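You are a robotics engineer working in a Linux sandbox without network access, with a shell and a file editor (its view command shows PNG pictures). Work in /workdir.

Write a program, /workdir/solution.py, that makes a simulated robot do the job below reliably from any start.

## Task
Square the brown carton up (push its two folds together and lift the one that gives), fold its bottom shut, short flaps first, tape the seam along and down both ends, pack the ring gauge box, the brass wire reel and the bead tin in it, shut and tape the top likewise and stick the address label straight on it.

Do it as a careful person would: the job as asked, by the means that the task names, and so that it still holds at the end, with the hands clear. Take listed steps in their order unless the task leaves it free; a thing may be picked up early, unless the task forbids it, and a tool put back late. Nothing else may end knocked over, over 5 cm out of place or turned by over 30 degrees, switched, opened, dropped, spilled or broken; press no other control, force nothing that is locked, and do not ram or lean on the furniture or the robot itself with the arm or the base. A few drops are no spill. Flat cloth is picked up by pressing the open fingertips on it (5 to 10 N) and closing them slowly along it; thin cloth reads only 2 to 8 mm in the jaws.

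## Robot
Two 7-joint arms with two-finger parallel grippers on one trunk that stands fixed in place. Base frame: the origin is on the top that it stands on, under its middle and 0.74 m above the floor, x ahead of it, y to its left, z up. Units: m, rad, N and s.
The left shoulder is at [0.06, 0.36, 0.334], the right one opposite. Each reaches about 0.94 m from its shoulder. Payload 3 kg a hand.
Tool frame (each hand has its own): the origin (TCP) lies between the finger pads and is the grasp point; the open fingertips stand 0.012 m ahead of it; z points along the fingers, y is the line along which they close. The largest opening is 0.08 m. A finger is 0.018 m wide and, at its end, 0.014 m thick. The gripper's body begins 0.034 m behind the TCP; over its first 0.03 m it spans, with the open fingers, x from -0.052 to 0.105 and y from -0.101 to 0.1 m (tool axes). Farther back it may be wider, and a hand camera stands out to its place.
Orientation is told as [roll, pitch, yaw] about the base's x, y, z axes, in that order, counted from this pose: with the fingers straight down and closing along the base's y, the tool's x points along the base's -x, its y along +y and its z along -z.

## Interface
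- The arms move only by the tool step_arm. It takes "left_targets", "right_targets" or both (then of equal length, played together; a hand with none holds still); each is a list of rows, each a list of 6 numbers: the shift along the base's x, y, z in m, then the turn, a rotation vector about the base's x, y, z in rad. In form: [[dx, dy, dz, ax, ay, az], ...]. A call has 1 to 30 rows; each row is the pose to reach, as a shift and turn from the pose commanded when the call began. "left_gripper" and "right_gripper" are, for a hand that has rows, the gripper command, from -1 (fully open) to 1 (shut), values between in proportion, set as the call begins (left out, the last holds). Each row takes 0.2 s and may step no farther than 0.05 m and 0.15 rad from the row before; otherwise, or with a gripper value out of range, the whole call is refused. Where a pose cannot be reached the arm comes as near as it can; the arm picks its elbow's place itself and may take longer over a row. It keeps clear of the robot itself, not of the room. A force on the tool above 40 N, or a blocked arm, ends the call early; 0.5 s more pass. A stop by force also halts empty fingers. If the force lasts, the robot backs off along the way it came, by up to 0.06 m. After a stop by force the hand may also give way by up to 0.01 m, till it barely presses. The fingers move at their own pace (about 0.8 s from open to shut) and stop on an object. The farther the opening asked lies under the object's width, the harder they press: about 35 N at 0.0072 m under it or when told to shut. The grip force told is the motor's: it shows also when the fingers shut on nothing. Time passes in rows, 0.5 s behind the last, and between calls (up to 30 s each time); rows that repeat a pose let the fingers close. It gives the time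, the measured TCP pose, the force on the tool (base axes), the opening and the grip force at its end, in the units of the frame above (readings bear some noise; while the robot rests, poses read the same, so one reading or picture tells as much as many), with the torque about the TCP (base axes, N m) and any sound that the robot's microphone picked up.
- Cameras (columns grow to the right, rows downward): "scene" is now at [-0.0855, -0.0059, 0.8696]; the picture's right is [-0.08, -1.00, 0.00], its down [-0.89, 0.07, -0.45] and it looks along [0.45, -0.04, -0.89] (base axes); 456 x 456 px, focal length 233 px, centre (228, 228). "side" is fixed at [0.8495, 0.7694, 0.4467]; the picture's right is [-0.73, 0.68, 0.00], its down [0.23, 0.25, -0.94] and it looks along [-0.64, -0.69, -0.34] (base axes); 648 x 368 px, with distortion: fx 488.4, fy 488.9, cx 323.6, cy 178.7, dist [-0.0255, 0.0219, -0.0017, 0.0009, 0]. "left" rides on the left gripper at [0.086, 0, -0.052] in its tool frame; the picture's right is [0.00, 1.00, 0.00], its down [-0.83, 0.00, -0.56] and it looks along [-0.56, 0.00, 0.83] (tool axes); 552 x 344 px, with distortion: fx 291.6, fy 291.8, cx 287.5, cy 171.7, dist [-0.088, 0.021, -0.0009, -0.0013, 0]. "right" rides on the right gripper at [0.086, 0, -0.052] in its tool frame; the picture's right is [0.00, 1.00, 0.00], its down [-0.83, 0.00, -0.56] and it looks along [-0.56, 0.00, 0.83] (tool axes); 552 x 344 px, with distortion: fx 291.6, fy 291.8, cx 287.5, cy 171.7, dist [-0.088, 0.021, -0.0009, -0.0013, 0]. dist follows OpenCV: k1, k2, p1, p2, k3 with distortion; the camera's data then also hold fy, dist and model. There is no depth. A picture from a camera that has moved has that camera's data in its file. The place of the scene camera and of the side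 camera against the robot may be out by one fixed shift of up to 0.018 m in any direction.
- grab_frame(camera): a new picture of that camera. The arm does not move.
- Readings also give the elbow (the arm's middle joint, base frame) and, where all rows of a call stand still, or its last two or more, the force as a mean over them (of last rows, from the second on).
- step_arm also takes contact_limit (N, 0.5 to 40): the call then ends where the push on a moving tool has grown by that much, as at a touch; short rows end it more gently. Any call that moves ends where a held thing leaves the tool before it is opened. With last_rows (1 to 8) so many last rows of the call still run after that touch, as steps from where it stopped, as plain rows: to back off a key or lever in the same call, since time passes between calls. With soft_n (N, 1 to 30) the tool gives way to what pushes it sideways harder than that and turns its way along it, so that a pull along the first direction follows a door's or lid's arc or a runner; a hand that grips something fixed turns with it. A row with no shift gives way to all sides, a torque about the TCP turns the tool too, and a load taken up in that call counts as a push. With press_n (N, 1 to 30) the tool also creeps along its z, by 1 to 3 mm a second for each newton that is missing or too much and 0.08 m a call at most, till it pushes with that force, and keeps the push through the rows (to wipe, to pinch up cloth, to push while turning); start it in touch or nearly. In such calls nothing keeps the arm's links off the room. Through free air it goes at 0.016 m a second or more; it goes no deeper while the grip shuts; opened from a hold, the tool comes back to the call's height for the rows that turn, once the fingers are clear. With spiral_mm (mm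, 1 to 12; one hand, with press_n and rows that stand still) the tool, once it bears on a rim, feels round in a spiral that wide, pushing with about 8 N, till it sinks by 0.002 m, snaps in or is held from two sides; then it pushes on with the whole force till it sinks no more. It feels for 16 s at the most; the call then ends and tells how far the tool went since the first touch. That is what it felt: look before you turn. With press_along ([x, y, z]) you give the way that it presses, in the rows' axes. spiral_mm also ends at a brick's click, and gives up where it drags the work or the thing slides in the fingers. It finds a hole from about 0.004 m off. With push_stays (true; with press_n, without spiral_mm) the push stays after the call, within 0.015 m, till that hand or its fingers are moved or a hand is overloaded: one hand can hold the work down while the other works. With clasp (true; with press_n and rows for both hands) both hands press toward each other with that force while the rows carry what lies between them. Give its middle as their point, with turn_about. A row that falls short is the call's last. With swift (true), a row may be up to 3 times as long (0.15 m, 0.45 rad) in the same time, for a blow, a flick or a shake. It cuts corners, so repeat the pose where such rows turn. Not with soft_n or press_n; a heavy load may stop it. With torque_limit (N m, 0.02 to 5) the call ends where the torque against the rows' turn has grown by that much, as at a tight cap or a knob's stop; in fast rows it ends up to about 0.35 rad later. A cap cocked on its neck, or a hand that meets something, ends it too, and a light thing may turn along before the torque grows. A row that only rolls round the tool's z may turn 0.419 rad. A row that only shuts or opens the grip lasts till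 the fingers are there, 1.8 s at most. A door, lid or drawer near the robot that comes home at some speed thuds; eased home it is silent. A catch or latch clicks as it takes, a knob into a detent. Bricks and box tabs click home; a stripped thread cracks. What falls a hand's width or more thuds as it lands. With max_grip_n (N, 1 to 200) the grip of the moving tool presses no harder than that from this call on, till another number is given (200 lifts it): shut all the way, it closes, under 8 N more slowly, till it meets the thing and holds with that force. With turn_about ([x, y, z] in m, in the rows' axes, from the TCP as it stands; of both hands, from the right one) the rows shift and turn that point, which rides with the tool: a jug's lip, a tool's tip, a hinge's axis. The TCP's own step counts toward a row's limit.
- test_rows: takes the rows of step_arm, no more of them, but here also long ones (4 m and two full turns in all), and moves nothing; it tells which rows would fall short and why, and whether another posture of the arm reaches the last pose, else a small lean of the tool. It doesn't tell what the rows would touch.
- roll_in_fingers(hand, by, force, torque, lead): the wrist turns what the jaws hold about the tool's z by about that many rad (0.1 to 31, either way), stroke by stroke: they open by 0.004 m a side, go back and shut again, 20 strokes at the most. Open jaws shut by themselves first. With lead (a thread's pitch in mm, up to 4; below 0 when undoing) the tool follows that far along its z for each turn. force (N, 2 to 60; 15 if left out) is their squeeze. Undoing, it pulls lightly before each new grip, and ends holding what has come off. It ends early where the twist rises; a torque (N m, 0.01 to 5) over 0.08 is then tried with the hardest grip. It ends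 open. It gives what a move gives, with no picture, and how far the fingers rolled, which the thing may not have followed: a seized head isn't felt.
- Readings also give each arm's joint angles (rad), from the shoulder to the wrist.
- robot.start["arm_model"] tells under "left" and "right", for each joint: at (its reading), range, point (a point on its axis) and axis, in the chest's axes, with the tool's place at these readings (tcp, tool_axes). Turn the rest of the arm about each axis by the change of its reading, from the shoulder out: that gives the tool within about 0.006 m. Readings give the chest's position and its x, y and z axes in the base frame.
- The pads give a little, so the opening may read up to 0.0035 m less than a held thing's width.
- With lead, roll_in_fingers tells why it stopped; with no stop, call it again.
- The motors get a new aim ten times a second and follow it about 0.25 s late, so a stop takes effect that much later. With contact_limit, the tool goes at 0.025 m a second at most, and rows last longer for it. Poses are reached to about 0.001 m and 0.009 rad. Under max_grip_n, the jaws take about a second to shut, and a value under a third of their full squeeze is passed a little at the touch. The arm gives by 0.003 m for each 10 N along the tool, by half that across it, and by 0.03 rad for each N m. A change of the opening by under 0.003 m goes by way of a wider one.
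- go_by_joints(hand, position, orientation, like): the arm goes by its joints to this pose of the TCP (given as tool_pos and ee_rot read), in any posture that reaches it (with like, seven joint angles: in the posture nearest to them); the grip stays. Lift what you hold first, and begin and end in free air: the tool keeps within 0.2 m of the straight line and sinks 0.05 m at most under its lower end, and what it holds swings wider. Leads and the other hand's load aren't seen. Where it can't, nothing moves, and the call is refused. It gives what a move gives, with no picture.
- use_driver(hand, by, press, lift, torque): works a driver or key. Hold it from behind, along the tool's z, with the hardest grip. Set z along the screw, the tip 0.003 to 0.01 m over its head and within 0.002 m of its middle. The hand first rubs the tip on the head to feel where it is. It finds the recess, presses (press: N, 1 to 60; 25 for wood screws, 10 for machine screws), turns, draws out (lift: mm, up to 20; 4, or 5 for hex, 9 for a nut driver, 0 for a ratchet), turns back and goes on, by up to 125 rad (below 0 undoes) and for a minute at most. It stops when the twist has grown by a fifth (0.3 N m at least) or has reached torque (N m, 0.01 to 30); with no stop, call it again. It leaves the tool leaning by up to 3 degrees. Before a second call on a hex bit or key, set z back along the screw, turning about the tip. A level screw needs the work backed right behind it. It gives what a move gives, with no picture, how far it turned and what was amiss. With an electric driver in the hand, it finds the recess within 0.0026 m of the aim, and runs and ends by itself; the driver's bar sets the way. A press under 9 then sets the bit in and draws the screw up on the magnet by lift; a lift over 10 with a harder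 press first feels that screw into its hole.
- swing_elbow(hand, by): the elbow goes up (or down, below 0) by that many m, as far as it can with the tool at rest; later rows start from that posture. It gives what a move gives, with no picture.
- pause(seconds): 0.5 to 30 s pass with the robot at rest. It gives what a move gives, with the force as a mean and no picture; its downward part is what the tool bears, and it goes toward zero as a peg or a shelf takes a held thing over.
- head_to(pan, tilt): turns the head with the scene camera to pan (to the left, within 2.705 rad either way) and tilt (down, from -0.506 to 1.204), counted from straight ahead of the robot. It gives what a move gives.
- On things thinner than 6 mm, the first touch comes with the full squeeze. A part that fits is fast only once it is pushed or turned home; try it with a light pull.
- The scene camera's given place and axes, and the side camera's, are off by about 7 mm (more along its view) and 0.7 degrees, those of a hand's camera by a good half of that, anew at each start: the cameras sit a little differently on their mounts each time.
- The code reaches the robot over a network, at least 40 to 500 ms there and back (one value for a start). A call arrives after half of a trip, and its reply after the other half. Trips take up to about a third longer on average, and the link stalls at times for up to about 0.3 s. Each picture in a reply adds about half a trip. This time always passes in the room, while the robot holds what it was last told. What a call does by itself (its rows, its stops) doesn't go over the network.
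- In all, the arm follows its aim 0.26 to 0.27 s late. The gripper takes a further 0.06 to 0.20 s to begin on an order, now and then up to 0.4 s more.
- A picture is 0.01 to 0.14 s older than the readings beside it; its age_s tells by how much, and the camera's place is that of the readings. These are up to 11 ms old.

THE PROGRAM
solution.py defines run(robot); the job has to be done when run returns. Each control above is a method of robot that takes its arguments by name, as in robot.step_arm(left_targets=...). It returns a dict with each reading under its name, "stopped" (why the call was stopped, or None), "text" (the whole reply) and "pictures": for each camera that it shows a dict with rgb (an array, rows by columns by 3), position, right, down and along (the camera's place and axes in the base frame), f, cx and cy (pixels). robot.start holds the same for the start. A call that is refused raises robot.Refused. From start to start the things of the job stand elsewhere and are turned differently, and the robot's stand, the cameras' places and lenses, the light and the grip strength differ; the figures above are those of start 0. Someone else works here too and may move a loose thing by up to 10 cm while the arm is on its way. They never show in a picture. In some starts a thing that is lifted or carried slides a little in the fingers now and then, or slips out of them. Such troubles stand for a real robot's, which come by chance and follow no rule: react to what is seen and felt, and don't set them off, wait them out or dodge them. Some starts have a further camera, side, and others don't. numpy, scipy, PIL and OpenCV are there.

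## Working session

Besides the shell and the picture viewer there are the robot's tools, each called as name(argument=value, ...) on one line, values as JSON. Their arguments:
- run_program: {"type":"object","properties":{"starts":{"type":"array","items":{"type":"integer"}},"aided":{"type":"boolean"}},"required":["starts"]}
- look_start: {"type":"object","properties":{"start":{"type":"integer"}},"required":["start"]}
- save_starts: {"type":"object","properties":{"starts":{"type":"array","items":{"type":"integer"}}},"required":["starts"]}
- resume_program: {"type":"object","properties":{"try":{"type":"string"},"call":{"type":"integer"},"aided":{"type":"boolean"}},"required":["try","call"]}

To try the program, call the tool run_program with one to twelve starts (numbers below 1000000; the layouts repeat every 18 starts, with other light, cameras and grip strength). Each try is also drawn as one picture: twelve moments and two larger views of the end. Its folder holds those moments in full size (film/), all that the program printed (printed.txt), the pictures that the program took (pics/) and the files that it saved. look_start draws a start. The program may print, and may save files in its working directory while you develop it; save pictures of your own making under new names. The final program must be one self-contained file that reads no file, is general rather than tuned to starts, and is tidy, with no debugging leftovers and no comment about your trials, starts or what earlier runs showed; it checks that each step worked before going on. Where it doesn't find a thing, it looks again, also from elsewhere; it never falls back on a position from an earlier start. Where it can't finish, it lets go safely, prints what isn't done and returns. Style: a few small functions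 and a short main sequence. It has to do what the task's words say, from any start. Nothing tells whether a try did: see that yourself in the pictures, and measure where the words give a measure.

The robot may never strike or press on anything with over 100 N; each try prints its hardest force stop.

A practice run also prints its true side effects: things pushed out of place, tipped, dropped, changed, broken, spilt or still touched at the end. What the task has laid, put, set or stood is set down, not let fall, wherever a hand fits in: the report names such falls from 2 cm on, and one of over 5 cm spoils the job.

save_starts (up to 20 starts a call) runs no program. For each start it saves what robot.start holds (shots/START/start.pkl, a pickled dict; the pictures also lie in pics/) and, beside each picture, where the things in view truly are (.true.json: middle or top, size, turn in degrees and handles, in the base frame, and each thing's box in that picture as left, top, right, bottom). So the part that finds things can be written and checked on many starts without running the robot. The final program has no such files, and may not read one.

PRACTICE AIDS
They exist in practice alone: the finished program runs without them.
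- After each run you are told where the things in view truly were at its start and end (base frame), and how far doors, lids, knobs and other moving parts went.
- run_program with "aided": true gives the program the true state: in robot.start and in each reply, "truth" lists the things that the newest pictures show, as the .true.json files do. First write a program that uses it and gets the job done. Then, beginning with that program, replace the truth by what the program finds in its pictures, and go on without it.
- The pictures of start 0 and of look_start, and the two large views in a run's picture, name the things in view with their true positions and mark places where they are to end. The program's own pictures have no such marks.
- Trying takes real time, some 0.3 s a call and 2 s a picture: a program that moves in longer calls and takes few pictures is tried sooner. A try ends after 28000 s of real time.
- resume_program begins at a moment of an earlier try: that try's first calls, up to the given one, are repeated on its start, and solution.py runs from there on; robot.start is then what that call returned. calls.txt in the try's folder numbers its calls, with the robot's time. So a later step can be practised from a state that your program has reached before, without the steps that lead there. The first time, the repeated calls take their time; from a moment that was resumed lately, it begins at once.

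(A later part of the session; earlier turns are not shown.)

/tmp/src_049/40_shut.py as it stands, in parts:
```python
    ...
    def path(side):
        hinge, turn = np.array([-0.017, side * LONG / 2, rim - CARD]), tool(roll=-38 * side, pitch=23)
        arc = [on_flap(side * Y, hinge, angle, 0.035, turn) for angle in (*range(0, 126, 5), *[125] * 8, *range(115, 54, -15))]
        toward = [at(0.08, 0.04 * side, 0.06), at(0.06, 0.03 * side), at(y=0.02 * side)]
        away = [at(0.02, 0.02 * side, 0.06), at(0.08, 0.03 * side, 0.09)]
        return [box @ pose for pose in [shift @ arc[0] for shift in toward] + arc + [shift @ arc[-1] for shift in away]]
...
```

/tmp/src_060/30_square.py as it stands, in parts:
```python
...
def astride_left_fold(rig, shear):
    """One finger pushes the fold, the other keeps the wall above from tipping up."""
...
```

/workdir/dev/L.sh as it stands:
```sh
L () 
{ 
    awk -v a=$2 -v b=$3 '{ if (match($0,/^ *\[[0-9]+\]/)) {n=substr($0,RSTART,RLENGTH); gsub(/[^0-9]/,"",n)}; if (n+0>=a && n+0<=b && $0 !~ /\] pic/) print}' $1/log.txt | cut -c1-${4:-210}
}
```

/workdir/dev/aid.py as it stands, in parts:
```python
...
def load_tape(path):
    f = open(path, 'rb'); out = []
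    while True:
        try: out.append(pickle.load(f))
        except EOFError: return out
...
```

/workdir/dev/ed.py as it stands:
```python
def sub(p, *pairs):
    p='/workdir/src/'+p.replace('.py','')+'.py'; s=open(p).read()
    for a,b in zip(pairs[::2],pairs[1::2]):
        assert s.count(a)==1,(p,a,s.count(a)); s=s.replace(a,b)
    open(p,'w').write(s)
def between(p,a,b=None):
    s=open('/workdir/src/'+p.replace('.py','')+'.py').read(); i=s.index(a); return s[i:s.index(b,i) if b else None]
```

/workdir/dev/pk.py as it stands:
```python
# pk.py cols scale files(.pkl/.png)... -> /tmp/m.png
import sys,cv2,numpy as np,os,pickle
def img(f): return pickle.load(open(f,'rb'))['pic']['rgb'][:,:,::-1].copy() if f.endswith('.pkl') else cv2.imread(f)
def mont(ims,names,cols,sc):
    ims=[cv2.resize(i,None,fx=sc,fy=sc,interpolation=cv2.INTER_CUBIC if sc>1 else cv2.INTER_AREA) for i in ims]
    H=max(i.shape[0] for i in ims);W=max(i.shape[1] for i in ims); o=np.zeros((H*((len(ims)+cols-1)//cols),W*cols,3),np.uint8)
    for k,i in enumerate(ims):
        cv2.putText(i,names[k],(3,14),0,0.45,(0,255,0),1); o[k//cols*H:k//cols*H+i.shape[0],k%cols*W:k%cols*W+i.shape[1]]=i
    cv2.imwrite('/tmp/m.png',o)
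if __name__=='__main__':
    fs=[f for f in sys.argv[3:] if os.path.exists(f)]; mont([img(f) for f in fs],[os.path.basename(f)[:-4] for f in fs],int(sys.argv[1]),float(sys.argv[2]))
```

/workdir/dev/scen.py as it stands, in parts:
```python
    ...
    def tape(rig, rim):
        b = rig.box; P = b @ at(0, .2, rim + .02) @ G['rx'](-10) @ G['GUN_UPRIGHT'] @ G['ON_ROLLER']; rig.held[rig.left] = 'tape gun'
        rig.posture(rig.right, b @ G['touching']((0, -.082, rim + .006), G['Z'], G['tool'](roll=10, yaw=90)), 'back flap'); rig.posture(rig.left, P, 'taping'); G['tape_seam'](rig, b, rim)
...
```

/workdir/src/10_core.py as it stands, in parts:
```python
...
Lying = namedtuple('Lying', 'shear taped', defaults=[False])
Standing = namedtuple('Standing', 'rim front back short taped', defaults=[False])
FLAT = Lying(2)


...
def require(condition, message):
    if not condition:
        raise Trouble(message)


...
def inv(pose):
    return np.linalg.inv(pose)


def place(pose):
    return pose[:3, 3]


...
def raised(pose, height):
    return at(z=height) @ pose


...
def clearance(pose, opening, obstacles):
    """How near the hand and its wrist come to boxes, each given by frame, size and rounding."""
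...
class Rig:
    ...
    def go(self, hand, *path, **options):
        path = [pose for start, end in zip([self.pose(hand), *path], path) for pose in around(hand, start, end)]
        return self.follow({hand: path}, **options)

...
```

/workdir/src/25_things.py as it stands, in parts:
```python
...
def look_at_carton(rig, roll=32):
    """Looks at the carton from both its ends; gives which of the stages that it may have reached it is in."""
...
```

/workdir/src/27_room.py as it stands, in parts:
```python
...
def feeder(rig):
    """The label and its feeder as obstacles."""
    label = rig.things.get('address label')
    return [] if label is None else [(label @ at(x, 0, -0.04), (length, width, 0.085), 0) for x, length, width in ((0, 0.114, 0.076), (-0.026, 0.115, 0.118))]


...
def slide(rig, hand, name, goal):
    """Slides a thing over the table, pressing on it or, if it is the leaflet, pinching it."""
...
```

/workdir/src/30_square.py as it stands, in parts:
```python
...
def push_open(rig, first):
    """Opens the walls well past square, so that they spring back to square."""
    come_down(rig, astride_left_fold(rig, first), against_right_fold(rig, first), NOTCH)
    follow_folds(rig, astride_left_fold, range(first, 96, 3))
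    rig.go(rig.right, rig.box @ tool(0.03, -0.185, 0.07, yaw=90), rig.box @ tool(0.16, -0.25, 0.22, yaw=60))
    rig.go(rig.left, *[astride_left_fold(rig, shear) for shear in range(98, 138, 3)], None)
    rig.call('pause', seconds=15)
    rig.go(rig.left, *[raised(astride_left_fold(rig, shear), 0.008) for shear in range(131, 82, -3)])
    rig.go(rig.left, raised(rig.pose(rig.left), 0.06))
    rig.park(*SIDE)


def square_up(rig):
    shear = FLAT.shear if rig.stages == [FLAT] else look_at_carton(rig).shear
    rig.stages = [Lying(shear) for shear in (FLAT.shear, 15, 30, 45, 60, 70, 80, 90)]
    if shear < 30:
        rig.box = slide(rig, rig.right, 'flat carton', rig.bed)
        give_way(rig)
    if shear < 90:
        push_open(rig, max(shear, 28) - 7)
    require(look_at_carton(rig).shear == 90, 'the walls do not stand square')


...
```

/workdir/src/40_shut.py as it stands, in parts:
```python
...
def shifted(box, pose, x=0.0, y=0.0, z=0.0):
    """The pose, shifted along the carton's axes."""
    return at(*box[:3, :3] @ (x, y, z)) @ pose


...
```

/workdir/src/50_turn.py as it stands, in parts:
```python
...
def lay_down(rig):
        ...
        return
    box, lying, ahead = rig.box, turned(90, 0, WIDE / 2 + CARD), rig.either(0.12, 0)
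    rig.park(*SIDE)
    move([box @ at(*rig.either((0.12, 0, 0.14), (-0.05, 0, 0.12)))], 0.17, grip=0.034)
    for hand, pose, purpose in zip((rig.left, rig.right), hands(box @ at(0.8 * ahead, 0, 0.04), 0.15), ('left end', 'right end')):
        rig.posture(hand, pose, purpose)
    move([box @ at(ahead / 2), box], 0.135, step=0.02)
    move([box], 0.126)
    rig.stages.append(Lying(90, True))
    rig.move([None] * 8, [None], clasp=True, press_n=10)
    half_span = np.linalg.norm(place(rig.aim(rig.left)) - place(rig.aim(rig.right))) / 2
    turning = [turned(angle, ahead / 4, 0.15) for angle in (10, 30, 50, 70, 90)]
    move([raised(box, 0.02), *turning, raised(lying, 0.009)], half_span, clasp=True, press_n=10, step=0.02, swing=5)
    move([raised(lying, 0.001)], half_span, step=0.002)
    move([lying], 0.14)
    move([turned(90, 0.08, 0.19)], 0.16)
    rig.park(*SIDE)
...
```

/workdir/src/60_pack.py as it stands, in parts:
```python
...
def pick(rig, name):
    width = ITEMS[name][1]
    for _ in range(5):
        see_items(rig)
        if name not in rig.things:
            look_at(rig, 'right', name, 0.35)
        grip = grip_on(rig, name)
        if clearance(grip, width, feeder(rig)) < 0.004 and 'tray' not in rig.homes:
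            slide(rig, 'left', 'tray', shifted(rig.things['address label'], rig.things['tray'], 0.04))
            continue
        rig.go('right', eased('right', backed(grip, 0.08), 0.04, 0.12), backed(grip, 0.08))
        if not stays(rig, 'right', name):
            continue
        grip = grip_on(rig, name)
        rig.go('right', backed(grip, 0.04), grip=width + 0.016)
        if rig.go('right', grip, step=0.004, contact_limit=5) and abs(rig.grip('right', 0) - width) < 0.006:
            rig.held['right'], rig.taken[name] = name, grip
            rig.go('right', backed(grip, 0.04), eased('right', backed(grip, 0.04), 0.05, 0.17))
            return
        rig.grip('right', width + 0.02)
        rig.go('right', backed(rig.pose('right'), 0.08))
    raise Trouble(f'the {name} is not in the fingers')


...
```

View /workdir/runs/061_start15/film.png

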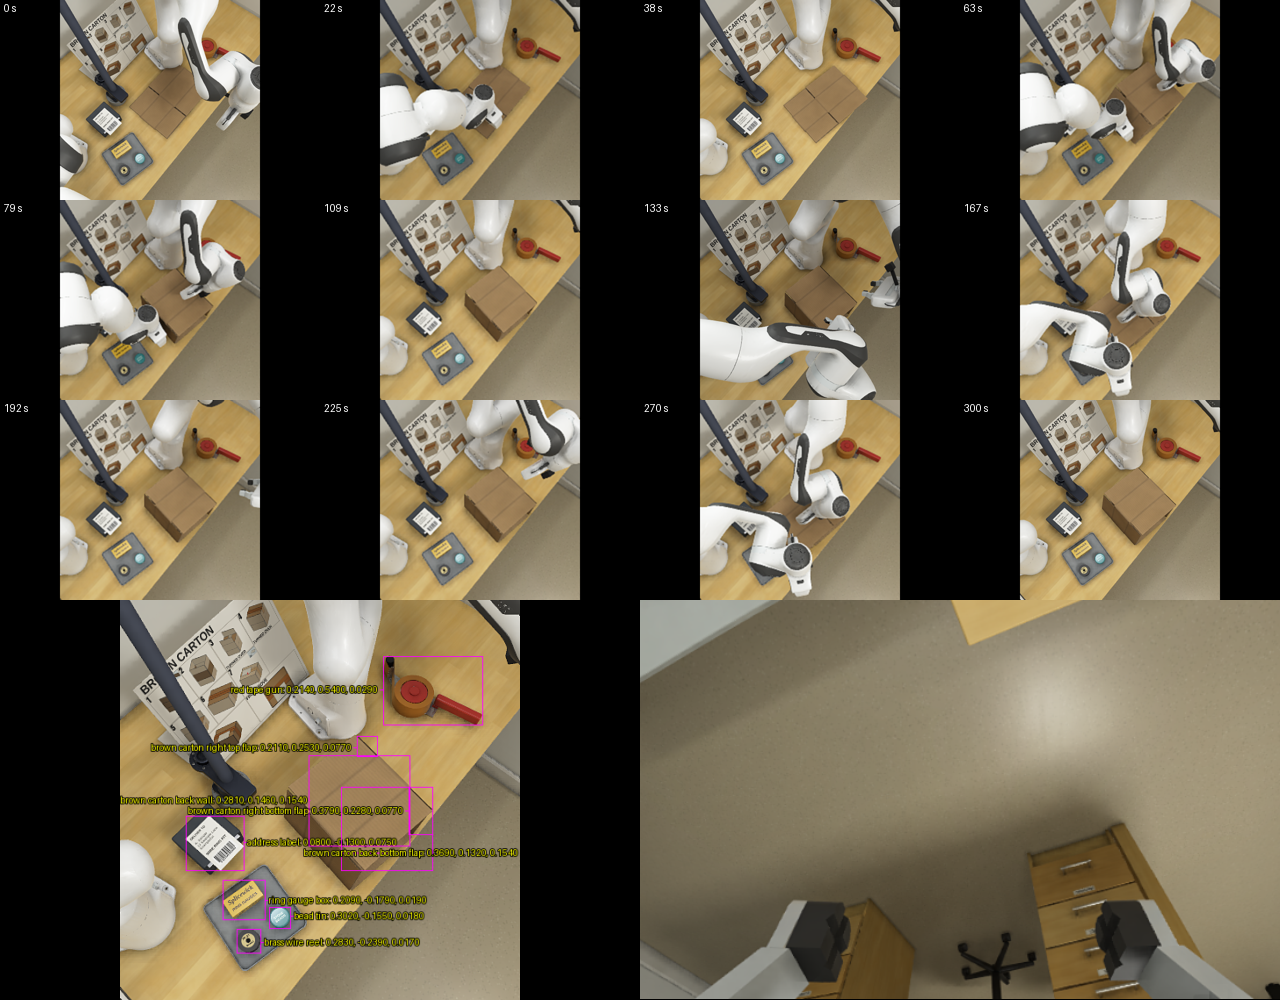

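```bash
cd /workdir/runs; . ../dev/L.sh; L 061_start8 216 262 230 | grep -v "fit recog" | sed 's/T=\[[^]]*\]//'
```

```text
[216] st14 L p=[0.4514 0.5181 0.3314] F=[-0.2 0.0 -1.4]  o=0.0799 q=[-0.2 -0.4 -0.2 2.5 -0.1 1.0 0.1]  
-- pick
[217] st6 R p=[0.3291 -0.2084 0.3074] F=[0.3 0.1 0.7]  o=0.0798 q=[-0.0 -0.2 0.4 2.4 0.3 1.7 0.2]  
[218] go0 R p=[0.3299 -0.208 0.3074] F=[-0.2 0.9 0.2]  o=0.0798 q=[0.3 -0.2 0.1 2.4 0.3 1.7 0.3]  
   fit glance bead tin [0.2818, -0.1752, 0.018] yaw 83.0 shear 0.0 score 0.95
   fit glance bead tin [0.2818, -0.1752, 0.018] yaw -96.8 shear 0.0 score 0.95
   fit glance brass wire reel [0.2627, -0.2595, 0.017] yaw -92.9 shear -0.0 score 0.87
   fit glance brass wire reel [0.2627, -0.2594, 0.017] yaw 88.3 shear 0.0 score 0.87
   fit glance ring gauge box [0.1888, -0.1996, 0.019] yaw -102.5 shear 0.0 score 0.93
   fit glance ring gauge box [0.1889, -0.1997, 0.019] yaw 77.4 shear 0.0 score 0.93
-- slide
[220] st9 L p=[0.4496 0.5156 0.3302] F=[-0.1 -0.2 -0.3]  o=0.0799 q=[-0.2 -0.4 -0.2 2.5 -0.1 1.1 0.1]  
[220] st9 R p=[0.4481 -0.518 0.3279] F=[0.2 -0.5 -0.3]  o=0.0798 q=[-0.1 -0.4 -0.3 2.5 -0.1 1.1 0.1]  
[221] go0 R p=[0.4505 -0.5172 0.3301] F=[0.3 0.6 0.1]  o=0.0798 q=[-0.4 -0.4 0.0 2.5 0.0 1.0 -0.0]  
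[222] st9 R p=[0.327 -0.2098 0.31] F=[0.0 0.2 -0.2]  o=0.0798 q=[-0.1 -0.3 0.4 2.4 0.3 1.7 0.2]  
   fit glance tray [0.2324, -0.2091, 0.012] yaw -102.8 shear 0.0 score 0.81
   fit glance tray [0.2325, -0.2091, 0.012] yaw 77.2 shear -0.0 score 0.81
   fit glance bead tin [0.2818, -0.1753, 0.018] yaw -264.6 shear -0.0 score 0.95
   fit glance bead tin [0.2817, -0.1752, 0.018] yaw -84.9 shear 0.0 score 0.95
   fit glance brass wire reel [0.2626, -0.2592, 0.017] yaw 54.5 shear -0.0 score 0.87
   fit glance brass wire reel [0.2626, -0.2592, 0.017] yaw -125.4 shear -0.0 score 0.87
   fit glance ring gauge box [0.1888, -0.1995, 0.019] yaw -102.5 shear -0.0 score 0.91
   fit glance ring gauge box [0.1889, -0.1995, 0.019] yaw 77.4 shear -0.0 score 0.91
[225] st9 R p=[0.4506 -0.5186 0.3297] F=[-0.2 -0.3 0.2]  o=0.0798 q=[-0.4 -0.4 0.0 2.5 0.0 1.1 -0.0]  
[226] st22 L p=[0.3915 0.0099 0.2341] F=[0.1 -0.3 -0.7]  o=0.0547 q=[0.6 -0.0 0.2 2.4 0.1 0.9 -1.6]  
[227] st14 L p=[0.2368 -0.1743 0.0404] F=[0.4 -0.4 1.2]  o=0.0547 q=[0.9 0.6 0.4 2.1 -0.2 0.6 -2.1]  
[228] st5 L p=[0.2362 -0.175 0.0173] F=[-1.2 -0.7 5.9]  o=0.0545 q=[0.9 0.7 0.3 2.1 -0.2 0.5 -2.1]  
[229] st10 L p=[0.2745 -0.1764 0.0175] F=[-4.8 -0.3 15.6]  o=0.0546 q=[0.8 0.7 0.3 2.0 -0.2 0.6 -2.1]  
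[230] st6 L p=[0.2831 -0.1746 0.1924] F=[0.4 -0.2 -0.6]  o=0.0546 q=[0.7 0.3 0.5 2.0 -0.1 0.9 -2.2]  
[231] st23 L p=[0.4884 0.3314 0.2929] F=[-0.2 -0.2 -1.2]  o=0.0797 q=[0.1 -0.3 -0.1 2.5 0.0 1.0 -0.6]  
[232] st8 L p=[0.4496 0.5184 0.33] F=[-0.7 -0.5 0.3]  o=0.0797 q=[-0.2 -0.4 -0.2 2.5 -0.1 1.0 0.1]  
[233] st9 R p=[0.369 -0.2082 0.3085] F=[1.0 0.3 0.4]  o=0.0798 q=[-0.1 -0.1 0.4 2.3 0.2 1.7 0.2]  
   fit glance tray [0.2711, -0.2108, 0.012] yaw -11.8 shear -0.0 score 0.82
   fit glance tray [0.2711, -0.2107, 0.012] yaw -191.8 shear -0.0 score 0.82
   fit glance bead tin [0.32, -0.1756, 0.018] yaw -64.6 shear 0.0 score 0.97
   fit glance bead tin [0.32, -0.1756, 0.018] yaw -244.1 shear 0.0 score 0.97
   fit glance brass wire reel [0.302, -0.2602, 0.017] yaw -82.7 shear 0.0 score 0.87
   fit glance brass wire reel [0.302, -0.2601, 0.017] yaw -262.7 shear -0.0 score 0.87
   fit glance ring gauge box [0.2275, -0.2013, 0.019] yaw -101.7 shear -0.0 score 0.90
   fit glance ring gauge box [0.2275, -0.2015, 0.019] yaw 78.3 shear 0.0 score 0.90
[236] st9 R p=[0.4504 -0.517 0.3292] F=[0.2 1.0 -0.4]  o=0.0798 q=[-0.4 -0.4 0.0 2.5 0.0 1.1 -0.0]  
   [237] slide rightt=-0 rightW=88 tin/78 ([0.215, 0.154, 0.052], 79.0, 90) ([0.29, 0.139, 0.008], 79.0)
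[238] st9 R p=[0.3641 -0.2109 0.3105] F=[0.3 -0.2 0.0]  o=0.0798 q=[-0.1 -0.1 0.4 2.3 0.2 1.7 0.2]  
[239] go0 R p=[0.3645 -0.2108 0.3103] F=[0.7 -0.4 0.2]  o=0.0798 q=[0.3 -0.1 0.0 2.3 0.2 1.7 0.3]  
   fit glance bead tin [0.3197, -0.1757, 0.018] yaw -234.7 shear 0.0 score 0.97
   fit glance bead tin [0.3197, -0.1757, 0.018] yaw -55.0 shear -0.0 score 0.97
   fit glance brass wire reel [0.302, -0.2602, 0.017] yaw -92.9 shear 0.0 score 0.87
   fit glance brass wire reel [0.3018, -0.2601, 0.017] yaw 82.3 shear 0.0 score 0.87
   fit glance ring gauge box [0.2272, -0.2012, 0.019] yaw -101.6 shear 0.0 score 0.87
   fit glance ring gauge box [0.2272, -0.2012, 0.019] yaw 78.3 shear -0.0 score 0.87
[241] st22 R p=[0.2338 -0.1638 0.0972] F=[-0.5 -0.4 0.4]  o=0.0798 q=[0.6 0.1 0.3 2.7 -0.3 1.0 -0.1]  
   fit stays ring gauge box [0.2287, -0.2004, 0.019] yaw 78.2 shear -0.0 score 0.99
[243] st1 R p=[0.2296 -0.188 0.0656] F=[-0.4 0.2 0.1]  o=0.061 q=[0.6 0.1 0.3 2.8 -0.4 0.9 -0.1]  
[244] st10 R p=[0.2297 -0.2095 0.039] F=[2.3 -1.0 0.3]  o=0.061 q=[0.6 0.2 0.3 2.8 -0.5 0.8 -0.0] stopped in row 10 (right hand): changed by as much as was asked 
[245] st5 R p=[0.2299 -0.2094 0.0391] F=[1.5 -0.4 1.8]  o=0.065 q=[0.6 0.2 0.3 2.8 -0.5 0.8 -0.0]  
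[246] st3 R p=[0.24 -0.1609 0.1028] F=[-0.2 0.3 -0.3]  o=0.065 q=[0.6 0.0 0.3 2.7 -0.3 1.0 -0.2]  
[247] st18 R p=[0.3662 -0.212 0.308] F=[0.2 -0.6 0.0]  o=0.0801 q=[0.3 -0.1 0.0 2.3 0.2 1.7 0.3]  
[248] go0 R p=[0.3672 -0.2119 0.3081] F=[0.3 -0.4 0.3]  o=0.0801 q=[0.3 -0.1 0.0 2.3 0.2 1.7 0.3]  
   fit glance bead tin [0.3202, -0.1754, 0.018] yaw -261.8 shear 0.0 score 0.97
   fit glance bead tin [0.3202, -0.1755, 0.018] yaw -82.1 shear 0.0 score 0.97
   fit glance brass wire reel [0.3023, -0.2599, 0.017] yaw -240.1 shear -0.0 score 0.87
   fit glance brass wire reel [0.3022, -0.2599, 0.017] yaw -59.8 shear 0.0 score 0.87
   fit glance ring gauge box [0.2276, -0.2014, 0.019] yaw -101.6 shear 0.0 score 0.88
   fit glance ring gauge box [0.2276, -0.2013, 0.019] yaw 78.4 shear -0.0 score 0.88
[250] st22 R p=[0.235 -0.1654 0.0955] F=[-0.9 0.4 0.0]  o=0.0801 q=[0.6 0.1 0.4 2.7 -0.3 1.0 -0.1]  
   fit stays ring gauge box [0.2289, -0.2002, 0.019] yaw -101.7 shear -0.0 score 0.99
[252] st1 R p=[0.2306 -0.1873 0.0659] F=[0.0 0.9 0.1]  o=0.0612 q=[0.6 0.1 0.3 2.8 -0.4 0.9 -0.1]  
[253] st11 R p=[0.2284 -0.2048 0.0443] F=[0.4 0.5 0.6]  o=0.0612 q=[0.6 0.2 0.3 2.8 -0.5 0.8 -0.0] stopped in row 10 (right hand): changed by as much as was asked 
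[254] st5 R p=[0.2285 -0.2048 0.0443] F=[0.2 0.7 0.3]  o=0.065 q=[0.6 0.2 0.3 2.8 -0.5 0.8 -0.0]  
[255] st3 R p=[0.2395 -0.1558 0.109] F=[0.0 0.2 -0.2]  o=0.065 q=[0.6 0.0 0.4 2.7 -0.3 1.0 -0.2]  
[256] st18 R p=[0.3653 -0.211 0.3077] F=[-1.0 0.3 0.8]  o=0.0801 q=[0.3 -0.1 0.1 2.3 0.2 1.7 0.3]  
[257] go0 R p=[0.3659 -0.2111 0.3074] F=[0.4 0.6 0.2]  o=0.0801 q=[0.3 -0.1 0.1 2.3 0.2 1.7 0.3]  
   fit glance bead tin [0.3199, -0.1755, 0.018] yaw -55.0 shear -0.0 score 0.97
   fit glance bead tin [0.3199, -0.1755, 0.018] yaw -235.1 shear -0.0 score 0.97
   fit glance brass wire reel [0.3022, -0.26, 0.017] yaw -110.9 shear 0.0 score 0.87
   fit glance brass wire reel [0.3023, -0.26, 0.017] yaw 68.7 shear -0.0 score 0.87
   fit glance ring gauge box [0.2276, -0.2014, 0.019] yaw -101.6 shear -0.0 score 0.88
   fit glance ring gauge box [0.2276, -0.2013, 0.019] yaw 78.4 shear -0.0 score 0.88
[259] st22 R p=[0.2336 -0.1646 0.0978] F=[0.2 0.4 0.8]  o=0.0801 q=[0.6 0.1 0.3 2.7 -0.3 1.0 -0.1]  
   fit stays ring gauge box [0.2287, -0.2003, 0.019] yaw 78.3 shear -0.0 score 0.99
[261] st1 R p=[0.2325 -0.1879 0.0645] F=[0.7 0.2 0.3]  o=0.0609 q=[0.6 0.1 0.3 2.8 -0.4 0.9 -0.1]  
[262] st10 R p=[0.2291 -0.204 0.0444] F=[0.4 0.2 0.2]  o=0.0609 q=[0.6 0.2 0.3 2.8 -0.5 0.8 -0.0] stopped in row 9 (right hand): changed by as much as was asked 
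```

```bash
cd /workdir/dev; cat t7.py; python t7.py 8,9,15; cd ../runs; python - <<'E'
import sys; sys.path.insert(0,'/workdir/dev')
import aid, numpy as np
T=aid.load_tape('061_start8/tape.pkl')
for n,nm,r in T:
    if n in (242,243,244,252): print(n,nm,r['right_tool_pos'],r['right_ee_rot'],r['right_contact_force'],r['right_torque']); 
print(T[243][2]['text'][:900])
E
ls 061_start8/film | head -20
```

```text
from scen import *
for k in map(int,sys.argv[1].split(',')):
    G=program(); g0=G['grip_on']; seen=set()
    def g(rig,n):
        P=g0(rig,n); o=G['ITEMS'][n][1]+.016
        if n not in seen: print(k,n,G['unwound']('right',P).round(2),'ease',round(G['ease']('right',P),3),[round(float(min(G['clearance'](Q,o,ob) for Q in (P,G['backed'](P,.05)))),3) for ob in (G['FIXED_PARTS'][:3],G['FIXED_PARTS'][3:],G['feeder'](rig),[(rig.things[i],G['ITEMS'][i],0) for i in G['ITEMS'] if i!=n and i in rig.things] or G['feeder'](rig))]); seen.add(n)
        return P
    G['grip_on']=g; record(k,['pack'],G,overrides())
8 ring gauge box [  0.19  -0.21   0.03 -37.03   8.55   0.    77.  ] ease 0.183 [0.077, 0.054, -0.02, 0.013]
8 brass wire reel [  0.3   -0.26   0.03 -18.38  18.38   0.    45.  ] ease 0.186 [0.231, 0.1, 0.094, 0.018]
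8 bead tin [ 0.32 -0.17  0.03 -6.93  4.    0.   60.  ] ease 0.186 [0.195, 0.133, 0.089, 0.089]
9 ring gauge box [  0.23  -0.14   0.03 -31.88   2.79   0.    85.  ] ease 0.186 [0.074, 0.129, 0.001, 0.015]
9 brass wire reel [  0.35  -0.16   0.03 -17.32  10.     0.    60.  ] ease 0.186 [0.214, 0.177, 0.125, 0.024]
9 bead tin [ 0.36 -0.08  0.03 -7.73  2.07  0.   75.  ] ease 0.186 [0.191, 0.226, 0.14, 0.14]
15 ring gauge box [  0.21  -0.19   0.03 -37.03   8.55   0.    77.  ] ease 0.186 [0.08, 0.081, -0.019, 0.013]
15 brass wire reel [  0.32  -0.24   0.03 -14.14  14.14   0.    45.  ] ease 0.186 [0.232, 0.114, 0.107, 0.022]
15 bead tin [ 0.34 -0.16  0.03 -6.93  4.    0.   60.  ] ease 0.186 [0.201, 0.159, 0.108, 0.108]
242 step_arm [0.2296, -0.188, 0.0656] [0.007, 0.662, 1.372] [-0.4, 0.2, 0.1] [0.0, 0.02, -0.02]
243 step_arm [0.2297, -0.2095, 0.039] [0.01, 0.658, 1.374] [2.3, -1.0, 0.3] [0.06, 0.1, 0.02]
244 step_arm [0.2299, -0.2094, 0.0391] [0.005, 0.656, 1.369] [1.5, -0.4, 1.8] [0.05, 0.09, -0.05]
252 step_arm [0.2284, -0.2048, 0.0443] [0.004, 0.664, 1.36] [0.4, 0.5, 0.6] [0.01, 0.05, 0.02]
time: 576.0
left_tool_pos: [0.4497, 0.5184, 0.33]
left_ee_rot: [0.0, -0.002, 0.382]
left_contact_force: [-0.6, 0.4, -0.1]
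left_torque: [-0.02, 0.02, 0.01]
left_opening: 0.0797
left_grasp_force: 0.0
left_joint angles: [-0.215, -0.387, -0.161, 2.478, -0.072, 1.047, 0.052]
left_elbow: [0.0139, 0.3654, 0.6572]
right_tool_pos: [0.2297, -0.2095, 0.039]
right_ee_rot: [0.01, 0.658, 1.374]
right_contact_force: [2.3, -1.0, 0.3]
right_torque: [0.06, 0.1, 0.02]
right_opening: 0.061
right_grasp_force: 0.0
right_joint angles: [0.585, 0.208, 0.26, 2.815, -0.503, 0.794, -0.037]
right_elbow: [0.1696, -0.2624, 0.6252]
right joints allow a turn about the tool's z of: [2.094, -4.014]
chest position: [0.0001, -0.0, 0.3338]
chest axes: [[1.0, 0.0, 0.0], [0.0, 1.0, 0.0], [0.0, 0.0, 1.0]]
head pan, tilt: [-0.045, 1.187]
stopped in row 10 (right hand): the force on the tool changed by as much as was asked; the c
00_0s.png
01_52s.png
02_116s.png
03_158s.png
04_233s.png
05_355s.png
06_455s.png
07_542s.png
08_653s.png
09_764s.png
10_876s.png
11_983s.png
```

```bash
cd /workdir/dev; cat > /tmp/e.py <<'E'
import sys; sys.path.insert(0,'/workdir/dev')
from ed import *
sub('60_pack', """        if clearance(grip, width, feeder(rig)) < 0.004 and 'tray' not in rig.homes:
            slide(rig, 'left', 'tray', shifted(rig.things['address label'], rig.things['tray'], 0.04))
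""", """        if clearance(grip, width, feeder(rig)) < 0.008 and 'tray' not in rig.homes:
            label = rig.things['address label']
            slide(rig, 'left', 'tray', shifted(label, rig.things['tray'], 0.18 - place(inv(label) @ grip)[0]))
""")
sub('30_square', "rig.go(rig.left, *[raised(astride_left_fold(rig, shear), 0.008) for shear in range(131, 82, -3)])",
    "rig.go(rig.left, *[raised(astride_left_fold(rig, shear), np.interp(shear, [100, 131], [0.008, 0.002])) for shear in range(131, 86, -3)])",
    "(FLAT.shear, 15, 30, 45, 60, 70, 80, 90)]", "(FLAT.shear, 15, 30, 45, 60, 70, 80, SQUARE.shear)]",
    "    if shear < 90:\n", "    if shear < SQUARE.shear:\n", "require(look_at_carton(rig).shear == 90,", "require(look_at_carton(rig) == SQUARE,")
sub('10_core', "FLAT = Lying(2)\n", "FLAT, SQUARE = Lying(2), Lying(88)\n")
sub('50_turn', "Lying(90, True)", "SQUARE._replace(taped=True)")
E
python /tmp/e.py; python t7.py 0,1,2,3,4,6,7,8,9,10,11,12,13,14,15,16,17 | awk '{print}' | grep "gauge\|^[34] "
```

```text
0 ring gauge box [  0.36  -0.15   0.03 -19.63  -3.82   0.   101.  ] ease 0.185 [0.201, 0.171, 0.118, 0.016]
1 ring gauge box [ 0.31 -0.15  0.03  1.4  19.95 -0.   -4.  ] ease 0.185 [0.205, 0.157, 0.106, 0.016]
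2 ring gauge box [  0.3   -0.22   0.03 -36.87  -9.19   0.   104.  ] ease 0.185 [0.162, 0.081, 0.052, 0.015]
3 ring gauge box [ 0.11  0.11  0.03  1.05 19.97 -0.   -3.  ] ease 0.184 [0.027, 0.055, 0.033, 0.016]
3 brass wire reel [  0.17   0.19   0.03   5.18  19.32  -0.   -15.  ] ease 0.184 [0.1, 0.042, 0.017, 0.044]
3 bead tin [  0.09   0.2    0.03  12.12  -7.     0.   240.  ] ease 0.173 [0.063, 0.009, 0.053, 0.053]
4 ring gauge box [  0.13   0.21   0.03   9.89  30.43  -0.   -18.  ] ease 0.184 [0.098, 0.012, 0.038, 0.017]
4 brass wire reel [ 0.08  0.14  0.03 -5.18 19.32  0.   15.  ] ease 0.184 [0.032, 0.016, 0.04, 0.022]
4 bead tin [  0.16   0.11   0.03  -6.93  -4.     0.   120.  ] ease 0.186 [0.029, 0.023, 0.012, 0.012]
6 ring gauge box [  0.27  -0.23   0.03 -28.51  14.53   0.    63.  ] ease 0.186 [0.17, 0.093, 0.074, 0.017]
7 ring gauge box [  0.27  -0.28   0.03 -16.96  27.14   0.    32.  ] ease 0.185 [0.228, 0.064, 0.083, 0.017]
8 ring gauge box [  0.19  -0.21   0.03 -37.03   8.55   0.    77.  ] ease 0.183 [0.077, 0.054, -0.02, 0.013]
9 ring gauge box [  0.23  -0.14   0.03 -31.88   2.79   0.    85.  ] ease 0.186 [0.074, 0.129, 0.001, 0.015]
10 ring gauge box [  0.25  -0.21   0.03 -33.24 -18.42   0.   119.  ] ease 0.176 [0.094, 0.047, 0.023, 0.013]
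11 ring gauge box [  0.19  -0.2    0.03  20.14  32.23  -0.   -32.  ] ease 0.166 [0.172, 0.01, 0.079, 0.015]
12 ring gauge box [ 0.2  -0.11  0.03 -0.91 25.98  0.    2.  ] ease 0.185 [0.11, 0.103, 0.067, 0.015]
13 ring gauge box [  0.2   -0.09   0.03   9.89  30.43  -0.   -18.  ] ease 0.184 [0.095, 0.101, 0.097, 0.016]
14 ring gauge box [  0.23  -0.2    0.03 -32.91  19.     0.    60.  ] ease 0.186 [0.127, 0.089, 0.009, 0.013]
15 ring gauge box [  0.21  -0.19   0.03 -37.03   8.55   0.    77.  ] ease 0.186 [0.08, 0.081, -0.019, 0.013]
16 ring gauge box [  0.3   -0.14   0.03 -19.13   5.85   0.    73.  ] ease 0.186 [0.153, 0.16, 0.114, 0.016]
17 ring gauge box [  0.25  -0.15   0.03 -19.92   1.74   0.    85.  ] ease 0.186 [0.102, 0.123, 0.01, 0.016]
```

```bash
cd /workdir/runs; . ../dev/L.sh; L 061_start3 168 213 230 | grep -v "fit recog" 
```

```text
[168] st5 R p=[0.2007 -0.6835 0.0276] F=[-0.8 -0.6 1.3] T=[0.1 -0.5 -0.0] o=0.0218 q=[-0.9 0.3 -0.3 2.6 0.9 0.6 0.3]  
[169] st17 R p=[0.5515 -0.4241 0.3613] F=[0.6 -0.2 -5.6] T=[-0.2 -0.2 0.0] o=0.0218 q=[-0.3 -0.2 0.1 2.2 0.3 1.2 0.7]  
   [170] take_gun backb=90 backt=1 backW=89 frontb=90 frontt=2 leftb=90 leftt=0 leftW=91 rightb=90 box[0.122,0.11,0.019]/180/0 tin[0.081,0.199,0.018]/178/0 reel[0.167,0.196,0.017]/178/0 label[0.274,0.075,0.075]/-89/0 tin/178 ([0.4
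[171] go0 R p=[0.55 -0.421 0.3605] F=[0.4 0.3 -4.4] T=[-0.2 -0.2 0.0] o=0.0218 q=[-1.8 0.8 1.9 2.2 -0.5 1.3 1.3]  
[172] st18 R p=[0.5996 -0.3798 0.379] F=[0.9 1.1 -4.5] T=[0.0 0.0 -0.0] o=0.0218 q=[-1.8 1.1 1.7 2.4 -1.9 0.2 0.9]  
[173] go0 R p=[0.6004 -0.3802 0.38] F=[0.1 -0.6 -3.2] T=[0.0 -0.0 0.0] o=0.0218 q=[-1.8 0.8 1.6 2.3 -2.3 -0.1 1.5]  
-- tape_seam
[174] st9 R p=[0.6197 -0.3657 0.2207] F=[0.2 0.9 -3.4] T=[-0.2 -0.0 -0.0] o=0.0218 q=[-1.6 1.4 1.2 2.2 -2.3 -0.1 1.5]  
[175] st22 R p=[0.6109 -0.3438 0.2174] F=[1.2 -1.1 -3.6] T=[-0.2 -0.1 0.0] o=0.0218 q=[-1.6 1.5 1.2 2.2 -2.4 -0.0 1.5] stopped in row 16 (right hand): changed by as much as was asked 
[176] st24 R p=[0.6106 -0.3397 0.2737] F=[3.8 -8.8 -5.7] T=[-1.1 -0.5 0.0] o=0.0222 q=[-1.6 1.4 1.3 2.3 -2.2 -0.0 1.5]  heard: rip rip
[177] st19 R p=[0.5981 -0.3066 0.3208] F=[1.2 0.4 -4.7] T=[-0.1 -0.0 -0.0] o=0.0222 q=[-1.6 1.2 1.5 2.4 -2.3 0.1 1.6]  
[178] st6 R p=[0.5983 -0.307 0.3165] F=[-0.8 0.9 1.9] T=[0.6 0.3 0.0] o=0.0222 q=[-1.6 1.3 1.5 2.4 -2.3 0.1 1.6]  heard: rip
[179] st30 R p=[0.5649 -0.214 0.3507] F=[1.3 -1.2 8.8] T=[0.8 0.4 0.0] o=0.0219 q=[-1.6 1.2 1.7 2.5 -2.3 0.5 1.6]  heard: rip rip rip
[180] st4 R p=[0.5599 -0.2003 0.3549] F=[1.7 0.4 6.6] T=[0.8 0.2 -0.1] o=0.0219 q=[-1.6 1.1 1.8 2.5 -2.3 0.5 1.6]  
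-- hold_back_flap
[181] st16 L p=[0.5033 0.0197 0.2362] F=[0.9 0.0 0.5] T=[0.0 0.0 0.0] o=0.0797 q=[-0.6 0.8 1.5 2.1 -0.9 1.2 -1.5]  
[182] go0 L p=[0.504 0.0166 0.2398] F=[0.8 0.0 0.4] T=[-0.0 0.0 0.0] o=0.0797 q=[-0.6 0.8 1.5 2.1 -0.9 1.2 -1.6]  
[183] st5 L p=[0.5676 -0.0319 0.1993] F=[0.5 1.4 -0.7] T=[0.0 0.0 -0.0] o=0.0797 q=[-0.3 1.1 1.3 1.5 -0.6 1.4 -1.8]  
[184] st8 L p=[0.5685 -0.0311 0.1932] F=[-3.1 5.8 20.4] T=[0.1 0.0 -0.0] o=0.0797 q=[-0.3 1.1 1.3 1.5 -0.6 1.4 -1.8]  
[185] st30 R p=[0.5192 -0.0864 0.3761] F=[0.4 -0.9 3.7] T=[0.1 -0.0 -0.0] o=0.0221 q=[-1.3 0.9 2.0 2.6 -2.2 0.9 1.6]  heard: rip rip rip
[186] st15 R p=[0.4978 -0.0246 0.3736] F=[-0.4 -1.2 3.4] T=[-0.2 -0.0 0.0] o=0.0221 q=[-1.2 0.7 2.0 2.5 -2.1 1.0 1.5]  heard: rip
[187] st30 R p=[0.4534 0.0997 0.3376] F=[-0.3 0.4 -1.1] T=[-0.1 0.0 0.0] o=0.0221 q=[-0.2 0.3 1.4 2.2 -1.8 1.2 1.3]  the left forearm leant on something up to 7 N heard: rip rip rip
[188] st15 R p=[0.4343 0.1542 0.3062] F=[0.2 0.0 -4.7] T=[0.2 0.0 0.0] o=0.0221 q=[0.2 0.5 1.1 2.1 -1.9 1.6 1.1]  heard: rip
[189] st17 R p=[0.4223 0.1883 0.2617] F=[0.5 0.6 -3.2] T=[0.3 0.1 0.0] o=0.0221 q=[0.4 0.7 1.0 2.0 -2.0 1.7 1.0]  
[190] st28 R p=[0.4224 0.1829 0.1995] F=[-3.3 8.3 -3.8] T=[0.8 0.3 0.0] o=0.0221 q=[0.5 0.8 0.9 2.0 -2.1 1.7 1.1]  heard: rip rip
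[191] st30 R p=[0.4512 0.1102 0.2824] F=[-0.5 1.6 -3.1] T=[0.3 0.1 0.0] o=0.0221 q=[-0.1 0.3 1.2 2.3 -1.9 1.2 1.6]  heard: snap
[192] st6 R p=[0.4559 0.0938 0.2941] F=[-0.2 1.5 -3.3] T=[0.3 0.1 0.1] o=0.0221 q=[-0.2 0.2 1.3 2.3 -1.9 1.0 1.8]  
[193] st2 R p=[0.4498 0.112 0.2922] F=[0.0 0.7 -4.3] T=[0.2 0.1 -0.0] o=0.0221 q=[-0.1 0.3 1.2 2.3 -1.9 1.0 1.8]  
[194] st17 R p=[0.5038 -0.3377 0.4002] F=[-0.3 0.0 -4.8] T=[0.1 0.0 -0.0] o=0.0221 q=[0.0 -0.4 -0.4 2.8 -1.2 -0.6 0.7]  
[195] st13 L p=[0.2457 0.0858 0.3206] F=[-0.3 0.9 -0.4] T=[0.0 0.0 0.0] o=0.0797 q=[-1.2 1.0 2.3 2.7 -0.7 1.4 -1.2]  
   [196] tape_seam backb=90 frontb=90 leftb=90 leftt=0 leftW=91 rightb=90 rightW=91 box[0.122,0.11,0.019]/180/0 tin[0.081,0.199,0.018]/178/0 reel[0.167,0.196,0.017]/178/0 label[0.274,0.075,0.075]/-89/0 tin/178 ([0.449, -0.111, 0.1
-- return_gun
[197] st21 R p=[0.5482 -0.4182 0.36] F=[-1.1 -0.8 -5.0] T=[-0.2 -0.2 0.0] o=0.0221 q=[0.9 -0.3 -1.0 2.2 -0.0 1.1 1.0]  
[198] go0 R p=[0.5497 -0.4205 0.3594] F=[-0.6 0.0 -3.4] T=[-0.2 -0.2 -0.0] o=0.0221 q=[-1.1 -0.2 0.9 2.2 0.5 1.3 0.6]  
[199] st17 R p=[0.2187 -0.726 0.1238] F=[-0.6 0.2 -1.4] T=[0.0 -0.1 -0.0] o=0.0 q=[-1.6 0.1 0.3 2.6 0.5 0.8 0.6] stopped in row 15 (right hand): the held thing left the tool heard: thud
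!! [199] return_gun: a move was stopped in row 15 (right hand): the held thing left the tool; the commanded pose is now the measured one
-- let_go
[200] st5 R p=[0.2192 -0.7266 0.1278] F=[0.2 0.0 0.8] T=[0.0 0.0 0.0] o=0.0162 q=[-1.6 0.1 0.3 2.6 0.5 0.8 0.6]  
[201] st13 R p=[0.2049 -0.7421 0.2997] F=[0.2 -0.3 0.0] T=[0.0 0.0 0.0] o=0.0162 q=[-1.6 -0.2 0.3 2.4 0.4 1.3 0.8]  
[202] st19 R p=[0.4492 -0.516 0.3315] F=[0.6 0.5 0.3] T=[0.0 0.0 -0.0] o=0.0801 q=[-1.1 -0.5 0.6 2.5 0.3 1.1 -0.2]  
[203] go0 R p=[0.4507 -0.5169 0.3299] F=[-0.4 1.0 0.1] T=[-0.0 0.0 -0.0] o=0.0801 q=[-0.4 -0.4 0.0 2.5 0.0 1.0 -0.0]  
-- return_gun
-- take_gun
[204] st1 R p=[0.4495 -0.516 0.3309] F=[-0.2 -0.1 0.2] T=[0.0 -0.0 0.0] o=0.0801 q=[-0.4 -0.4 0.0 2.5 0.0 1.0 -0.0]  
[205] st10 R p=[0.3041 -0.6958 0.3019] F=[-0.1 0.9 -1.1] T=[-0.0 0.0 -0.0] o=0.0801 q=[-0.6 0.0 -0.2 2.1 -0.4 1.7 -0.7]  
   fit glance tape gun [0.2436, -0.4724, 0.029] yaw -43.6 shear -0.0 score 0.22
   fit glance tape gun [0.4161, -0.7726, 0.029] yaw -217.5 shear -0.0 score 0.19
[207] st11 R p=[0.4623 -0.2947 0.3582] F=[-0.1 0.4 -0.8] T=[-0.0 0.0 0.0] o=0.0801 q=[-0.2 -0.1 0.3 2.1 0.1 1.7 0.1]  
   fit best_place tape gun [0.2518, -0.4772, 0.029] yaw -47.9 shear 0.0 score 0.23
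[209] st9 R p=[0.2955 -0.6144 0.3267] F=[-0.8 -0.2 0.0] T=[0.0 0.0 0.0] o=0.0801 q=[-0.5 -0.1 -0.1 2.2 -0.4 1.8 -0.6]  
   fit best_place tape gun [0.2095, -0.4311, 0.029] yaw 52.4 shear 0.0 score 0.15
[211] st5 R p=[0.4631 -0.6593 0.3547] F=[-0.4 0.7 -0.2] T=[0.0 -0.0 -0.0] o=0.0801 q=[-0.5 0.1 -0.2 1.8 -0.1 1.6 -0.6]  
   fit best_place tape gun [0.6155, -0.9482, 0.029] yaw -220.3 shear 0.0 score 0.38
!! [212] return_gun: the tape gun is not to be seen
-- let_go
[213] st5 R p=[0.4644 -0.6599 0.357] F=[0.7 0.1 -0.3] T=[-0.0 0.0 0.0] o=0.0801 q=[-0.5 0.1 -0.2 1.8 -0.1 1.6 -0.6]  
```

```bash
cd /workdir/runs/061_start3; python ../../dev/pk.py 2 1.1 p206* p208* p210* p212* p16[3-7]*right*; grep -n "fit.*tape gun" log.txt | head -20
```

```text
12:   fit best_place tape gun [-0.0101, -0.07, 0.029] yaw -266.8 shear -0.0 score 0.13
13:   fit best_place tape gun [0.2804, -0.6084, 0.029] yaw -170.4 shear -0.0 score 0.90
54:   fit glance tape gun [0.2808, -0.6091, 0.029] yaw -170.2 shear 0.0 score 0.84
55:   fit glance tape gun [-0.0414, -0.5578, 0.029] yaw 3.3 shear -0.0 score 0.24
64:   fit glance tape gun [0.3481, -0.5874, 0.029] yaw -141.5 shear -0.0 score 0.79
65:   fit glance tape gun [0.0559, -0.7369, 0.029] yaw 46.7 shear 0.0 score 0.23
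74:   fit glance tape gun [0.3433, -0.568, 0.029] yaw -132.8 shear 0.0 score 0.80
75:   fit glance tape gun [0.0636, -0.7443, 0.029] yaw 48.8 shear -0.0 score 0.24
291:   fit glance tape gun [0.3436, -0.568, 0.029] yaw -132.8 shear 0.0 score 0.81
292:   fit glance tape gun [0.0648, -0.7672, 0.029] yaw 51.6 shear 0.0 score 0.24
295:   fit stays tape gun [0.3458, -0.5689, 0.029] yaw -133.1 shear 0.0 score 0.48
345:   fit glance tape gun [0.2436, -0.4724, 0.029] yaw -43.6 shear -0.0 score 0.22
346:   fit glance tape gun [0.4161, -0.7726, 0.029] yaw -217.5 shear -0.0 score 0.19
349:   fit best_place tape gun [0.2518, -0.4772, 0.029] yaw -47.9 shear 0.0 score 0.23
352:   fit best_place tape gun [0.2095, -0.4311, 0.029] yaw 52.4 shear 0.0 score 0.15
355:   fit best_place tape gun [0.6155, -0.9482, 0.029] yaw -220.3 shear 0.0 score 0.38
366:   fit glance tape gun [0.4355, -0.7633, 0.029] yaw -207.8 shear -0.0 score 0.23
367:   fit glance tape gun [0.219, -0.4818, 0.029] yaw -37.8 shear -0.0 score 0.17
370:   fit best_place tape gun [0.2589, -0.4743, 0.029] yaw -49.7 shear -0.0 score 0.22
373:   fit best_place tape gun [0.222, -0.415, 0.029] yaw 56.2 shear -0.0 score 0.15
```

View /tmp/m.png

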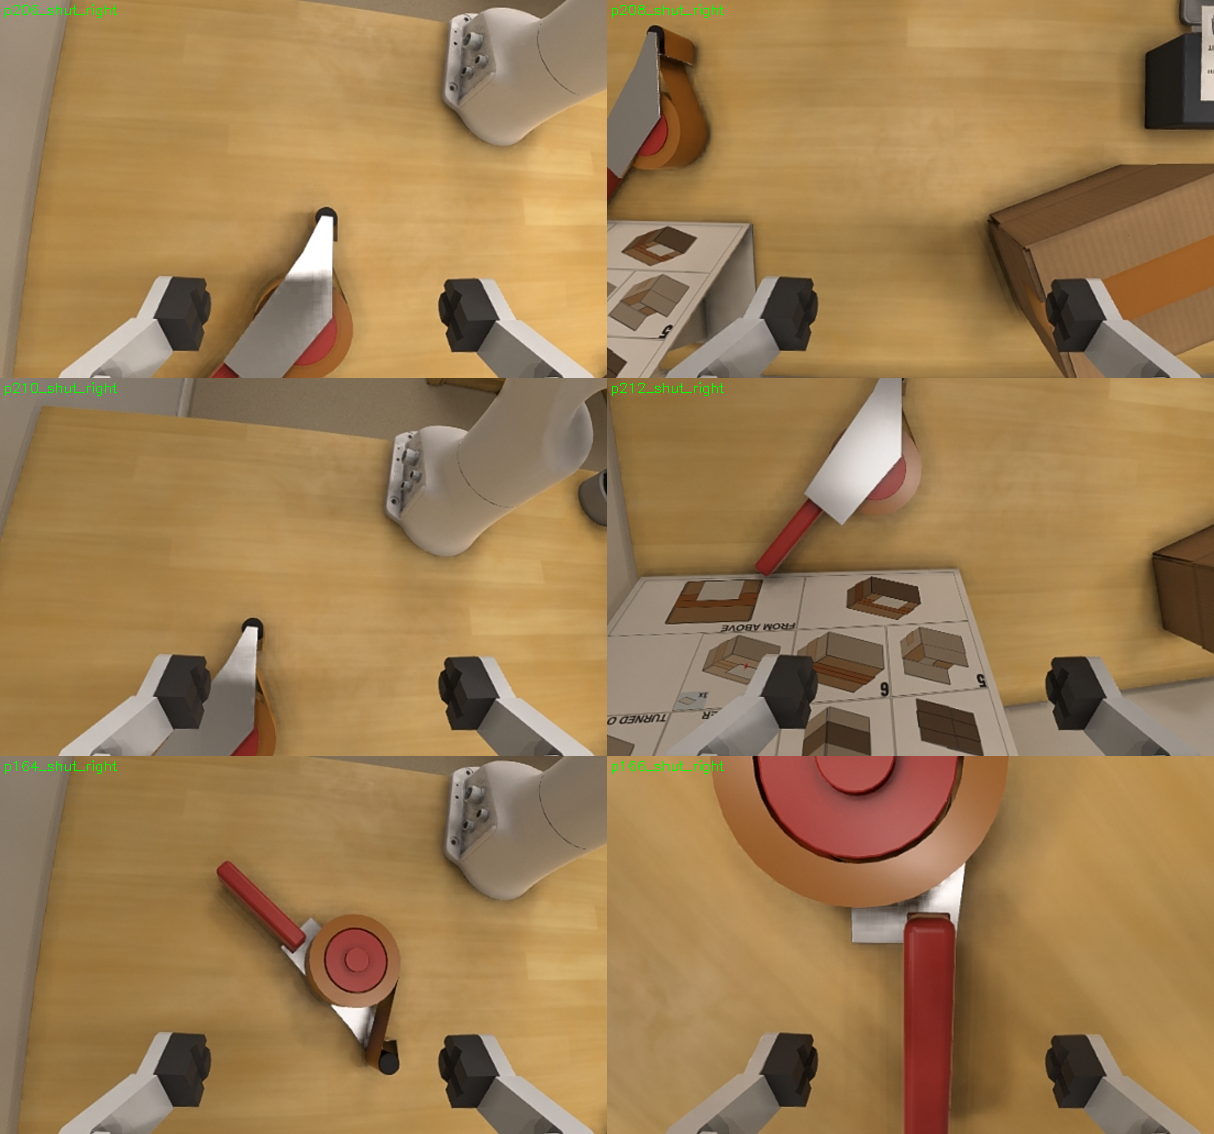

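```bash
cd /workdir/runs; grep -H "left the tool" */log.txt | grep -v '!!' | sed 's/T=\[[^]]*\]//; s/q=\[[^]]*\]//' | cut -c1-200; grep -l "left the tool" */printed.txt | wc -l;  ls -d 04[4-9]* 05* 06* | wc -l
```

```text
035_start7/log.txt:[21] st1 L p=[0.2262 0.0035 0.1519] F=[-0.1 -0.4 -0.3]  o=0.0802  stopped in row 1 (right hand): the held thing left the tool 
042_start67/log.txt:[192] st7 R p=[0.2055 -0.1536 0.2315] F=[0.3 0.3 0.0]  o=0.0  stopped in row 7 (right hand): the held thing left the tool 
044_start60/log.txt:[162] st7 R p=[0.3217 -0.2122 0.2284] F=[-0.2 0.7 0.2]  o=0.0  stopped in row 7 (right hand): the held thing left the tool 
044_start73/log.txt:[74] st11 L p=[0.4621 0.5302 0.1785] F=[0.4 -0.7 0.4]  o=0.0002  stopped in row 10 (left hand): the held thing left the tool 
060_start139/log.txt:[107] st15 L p=[0.2597 0.587 0.1515] F=[-0.4 0.9 0.1]  o=0.0  stopped in row 9 (left hand): the held thing left the tool 
060_start139/log.txt:[236] st7 R p=[0.2431 -0.067 0.2061] F=[0.2 0.5 0.0]  o=0.0  stopped in row 7 (right hand): the held thing left the tool 
061_start3/log.txt:[199] st17 R p=[0.2187 -0.726 0.1238] F=[-0.6 0.2 -1.4]  o=0.0  stopped in row 15 (right hand): the held thing left the tool heard: thud
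6
57
```

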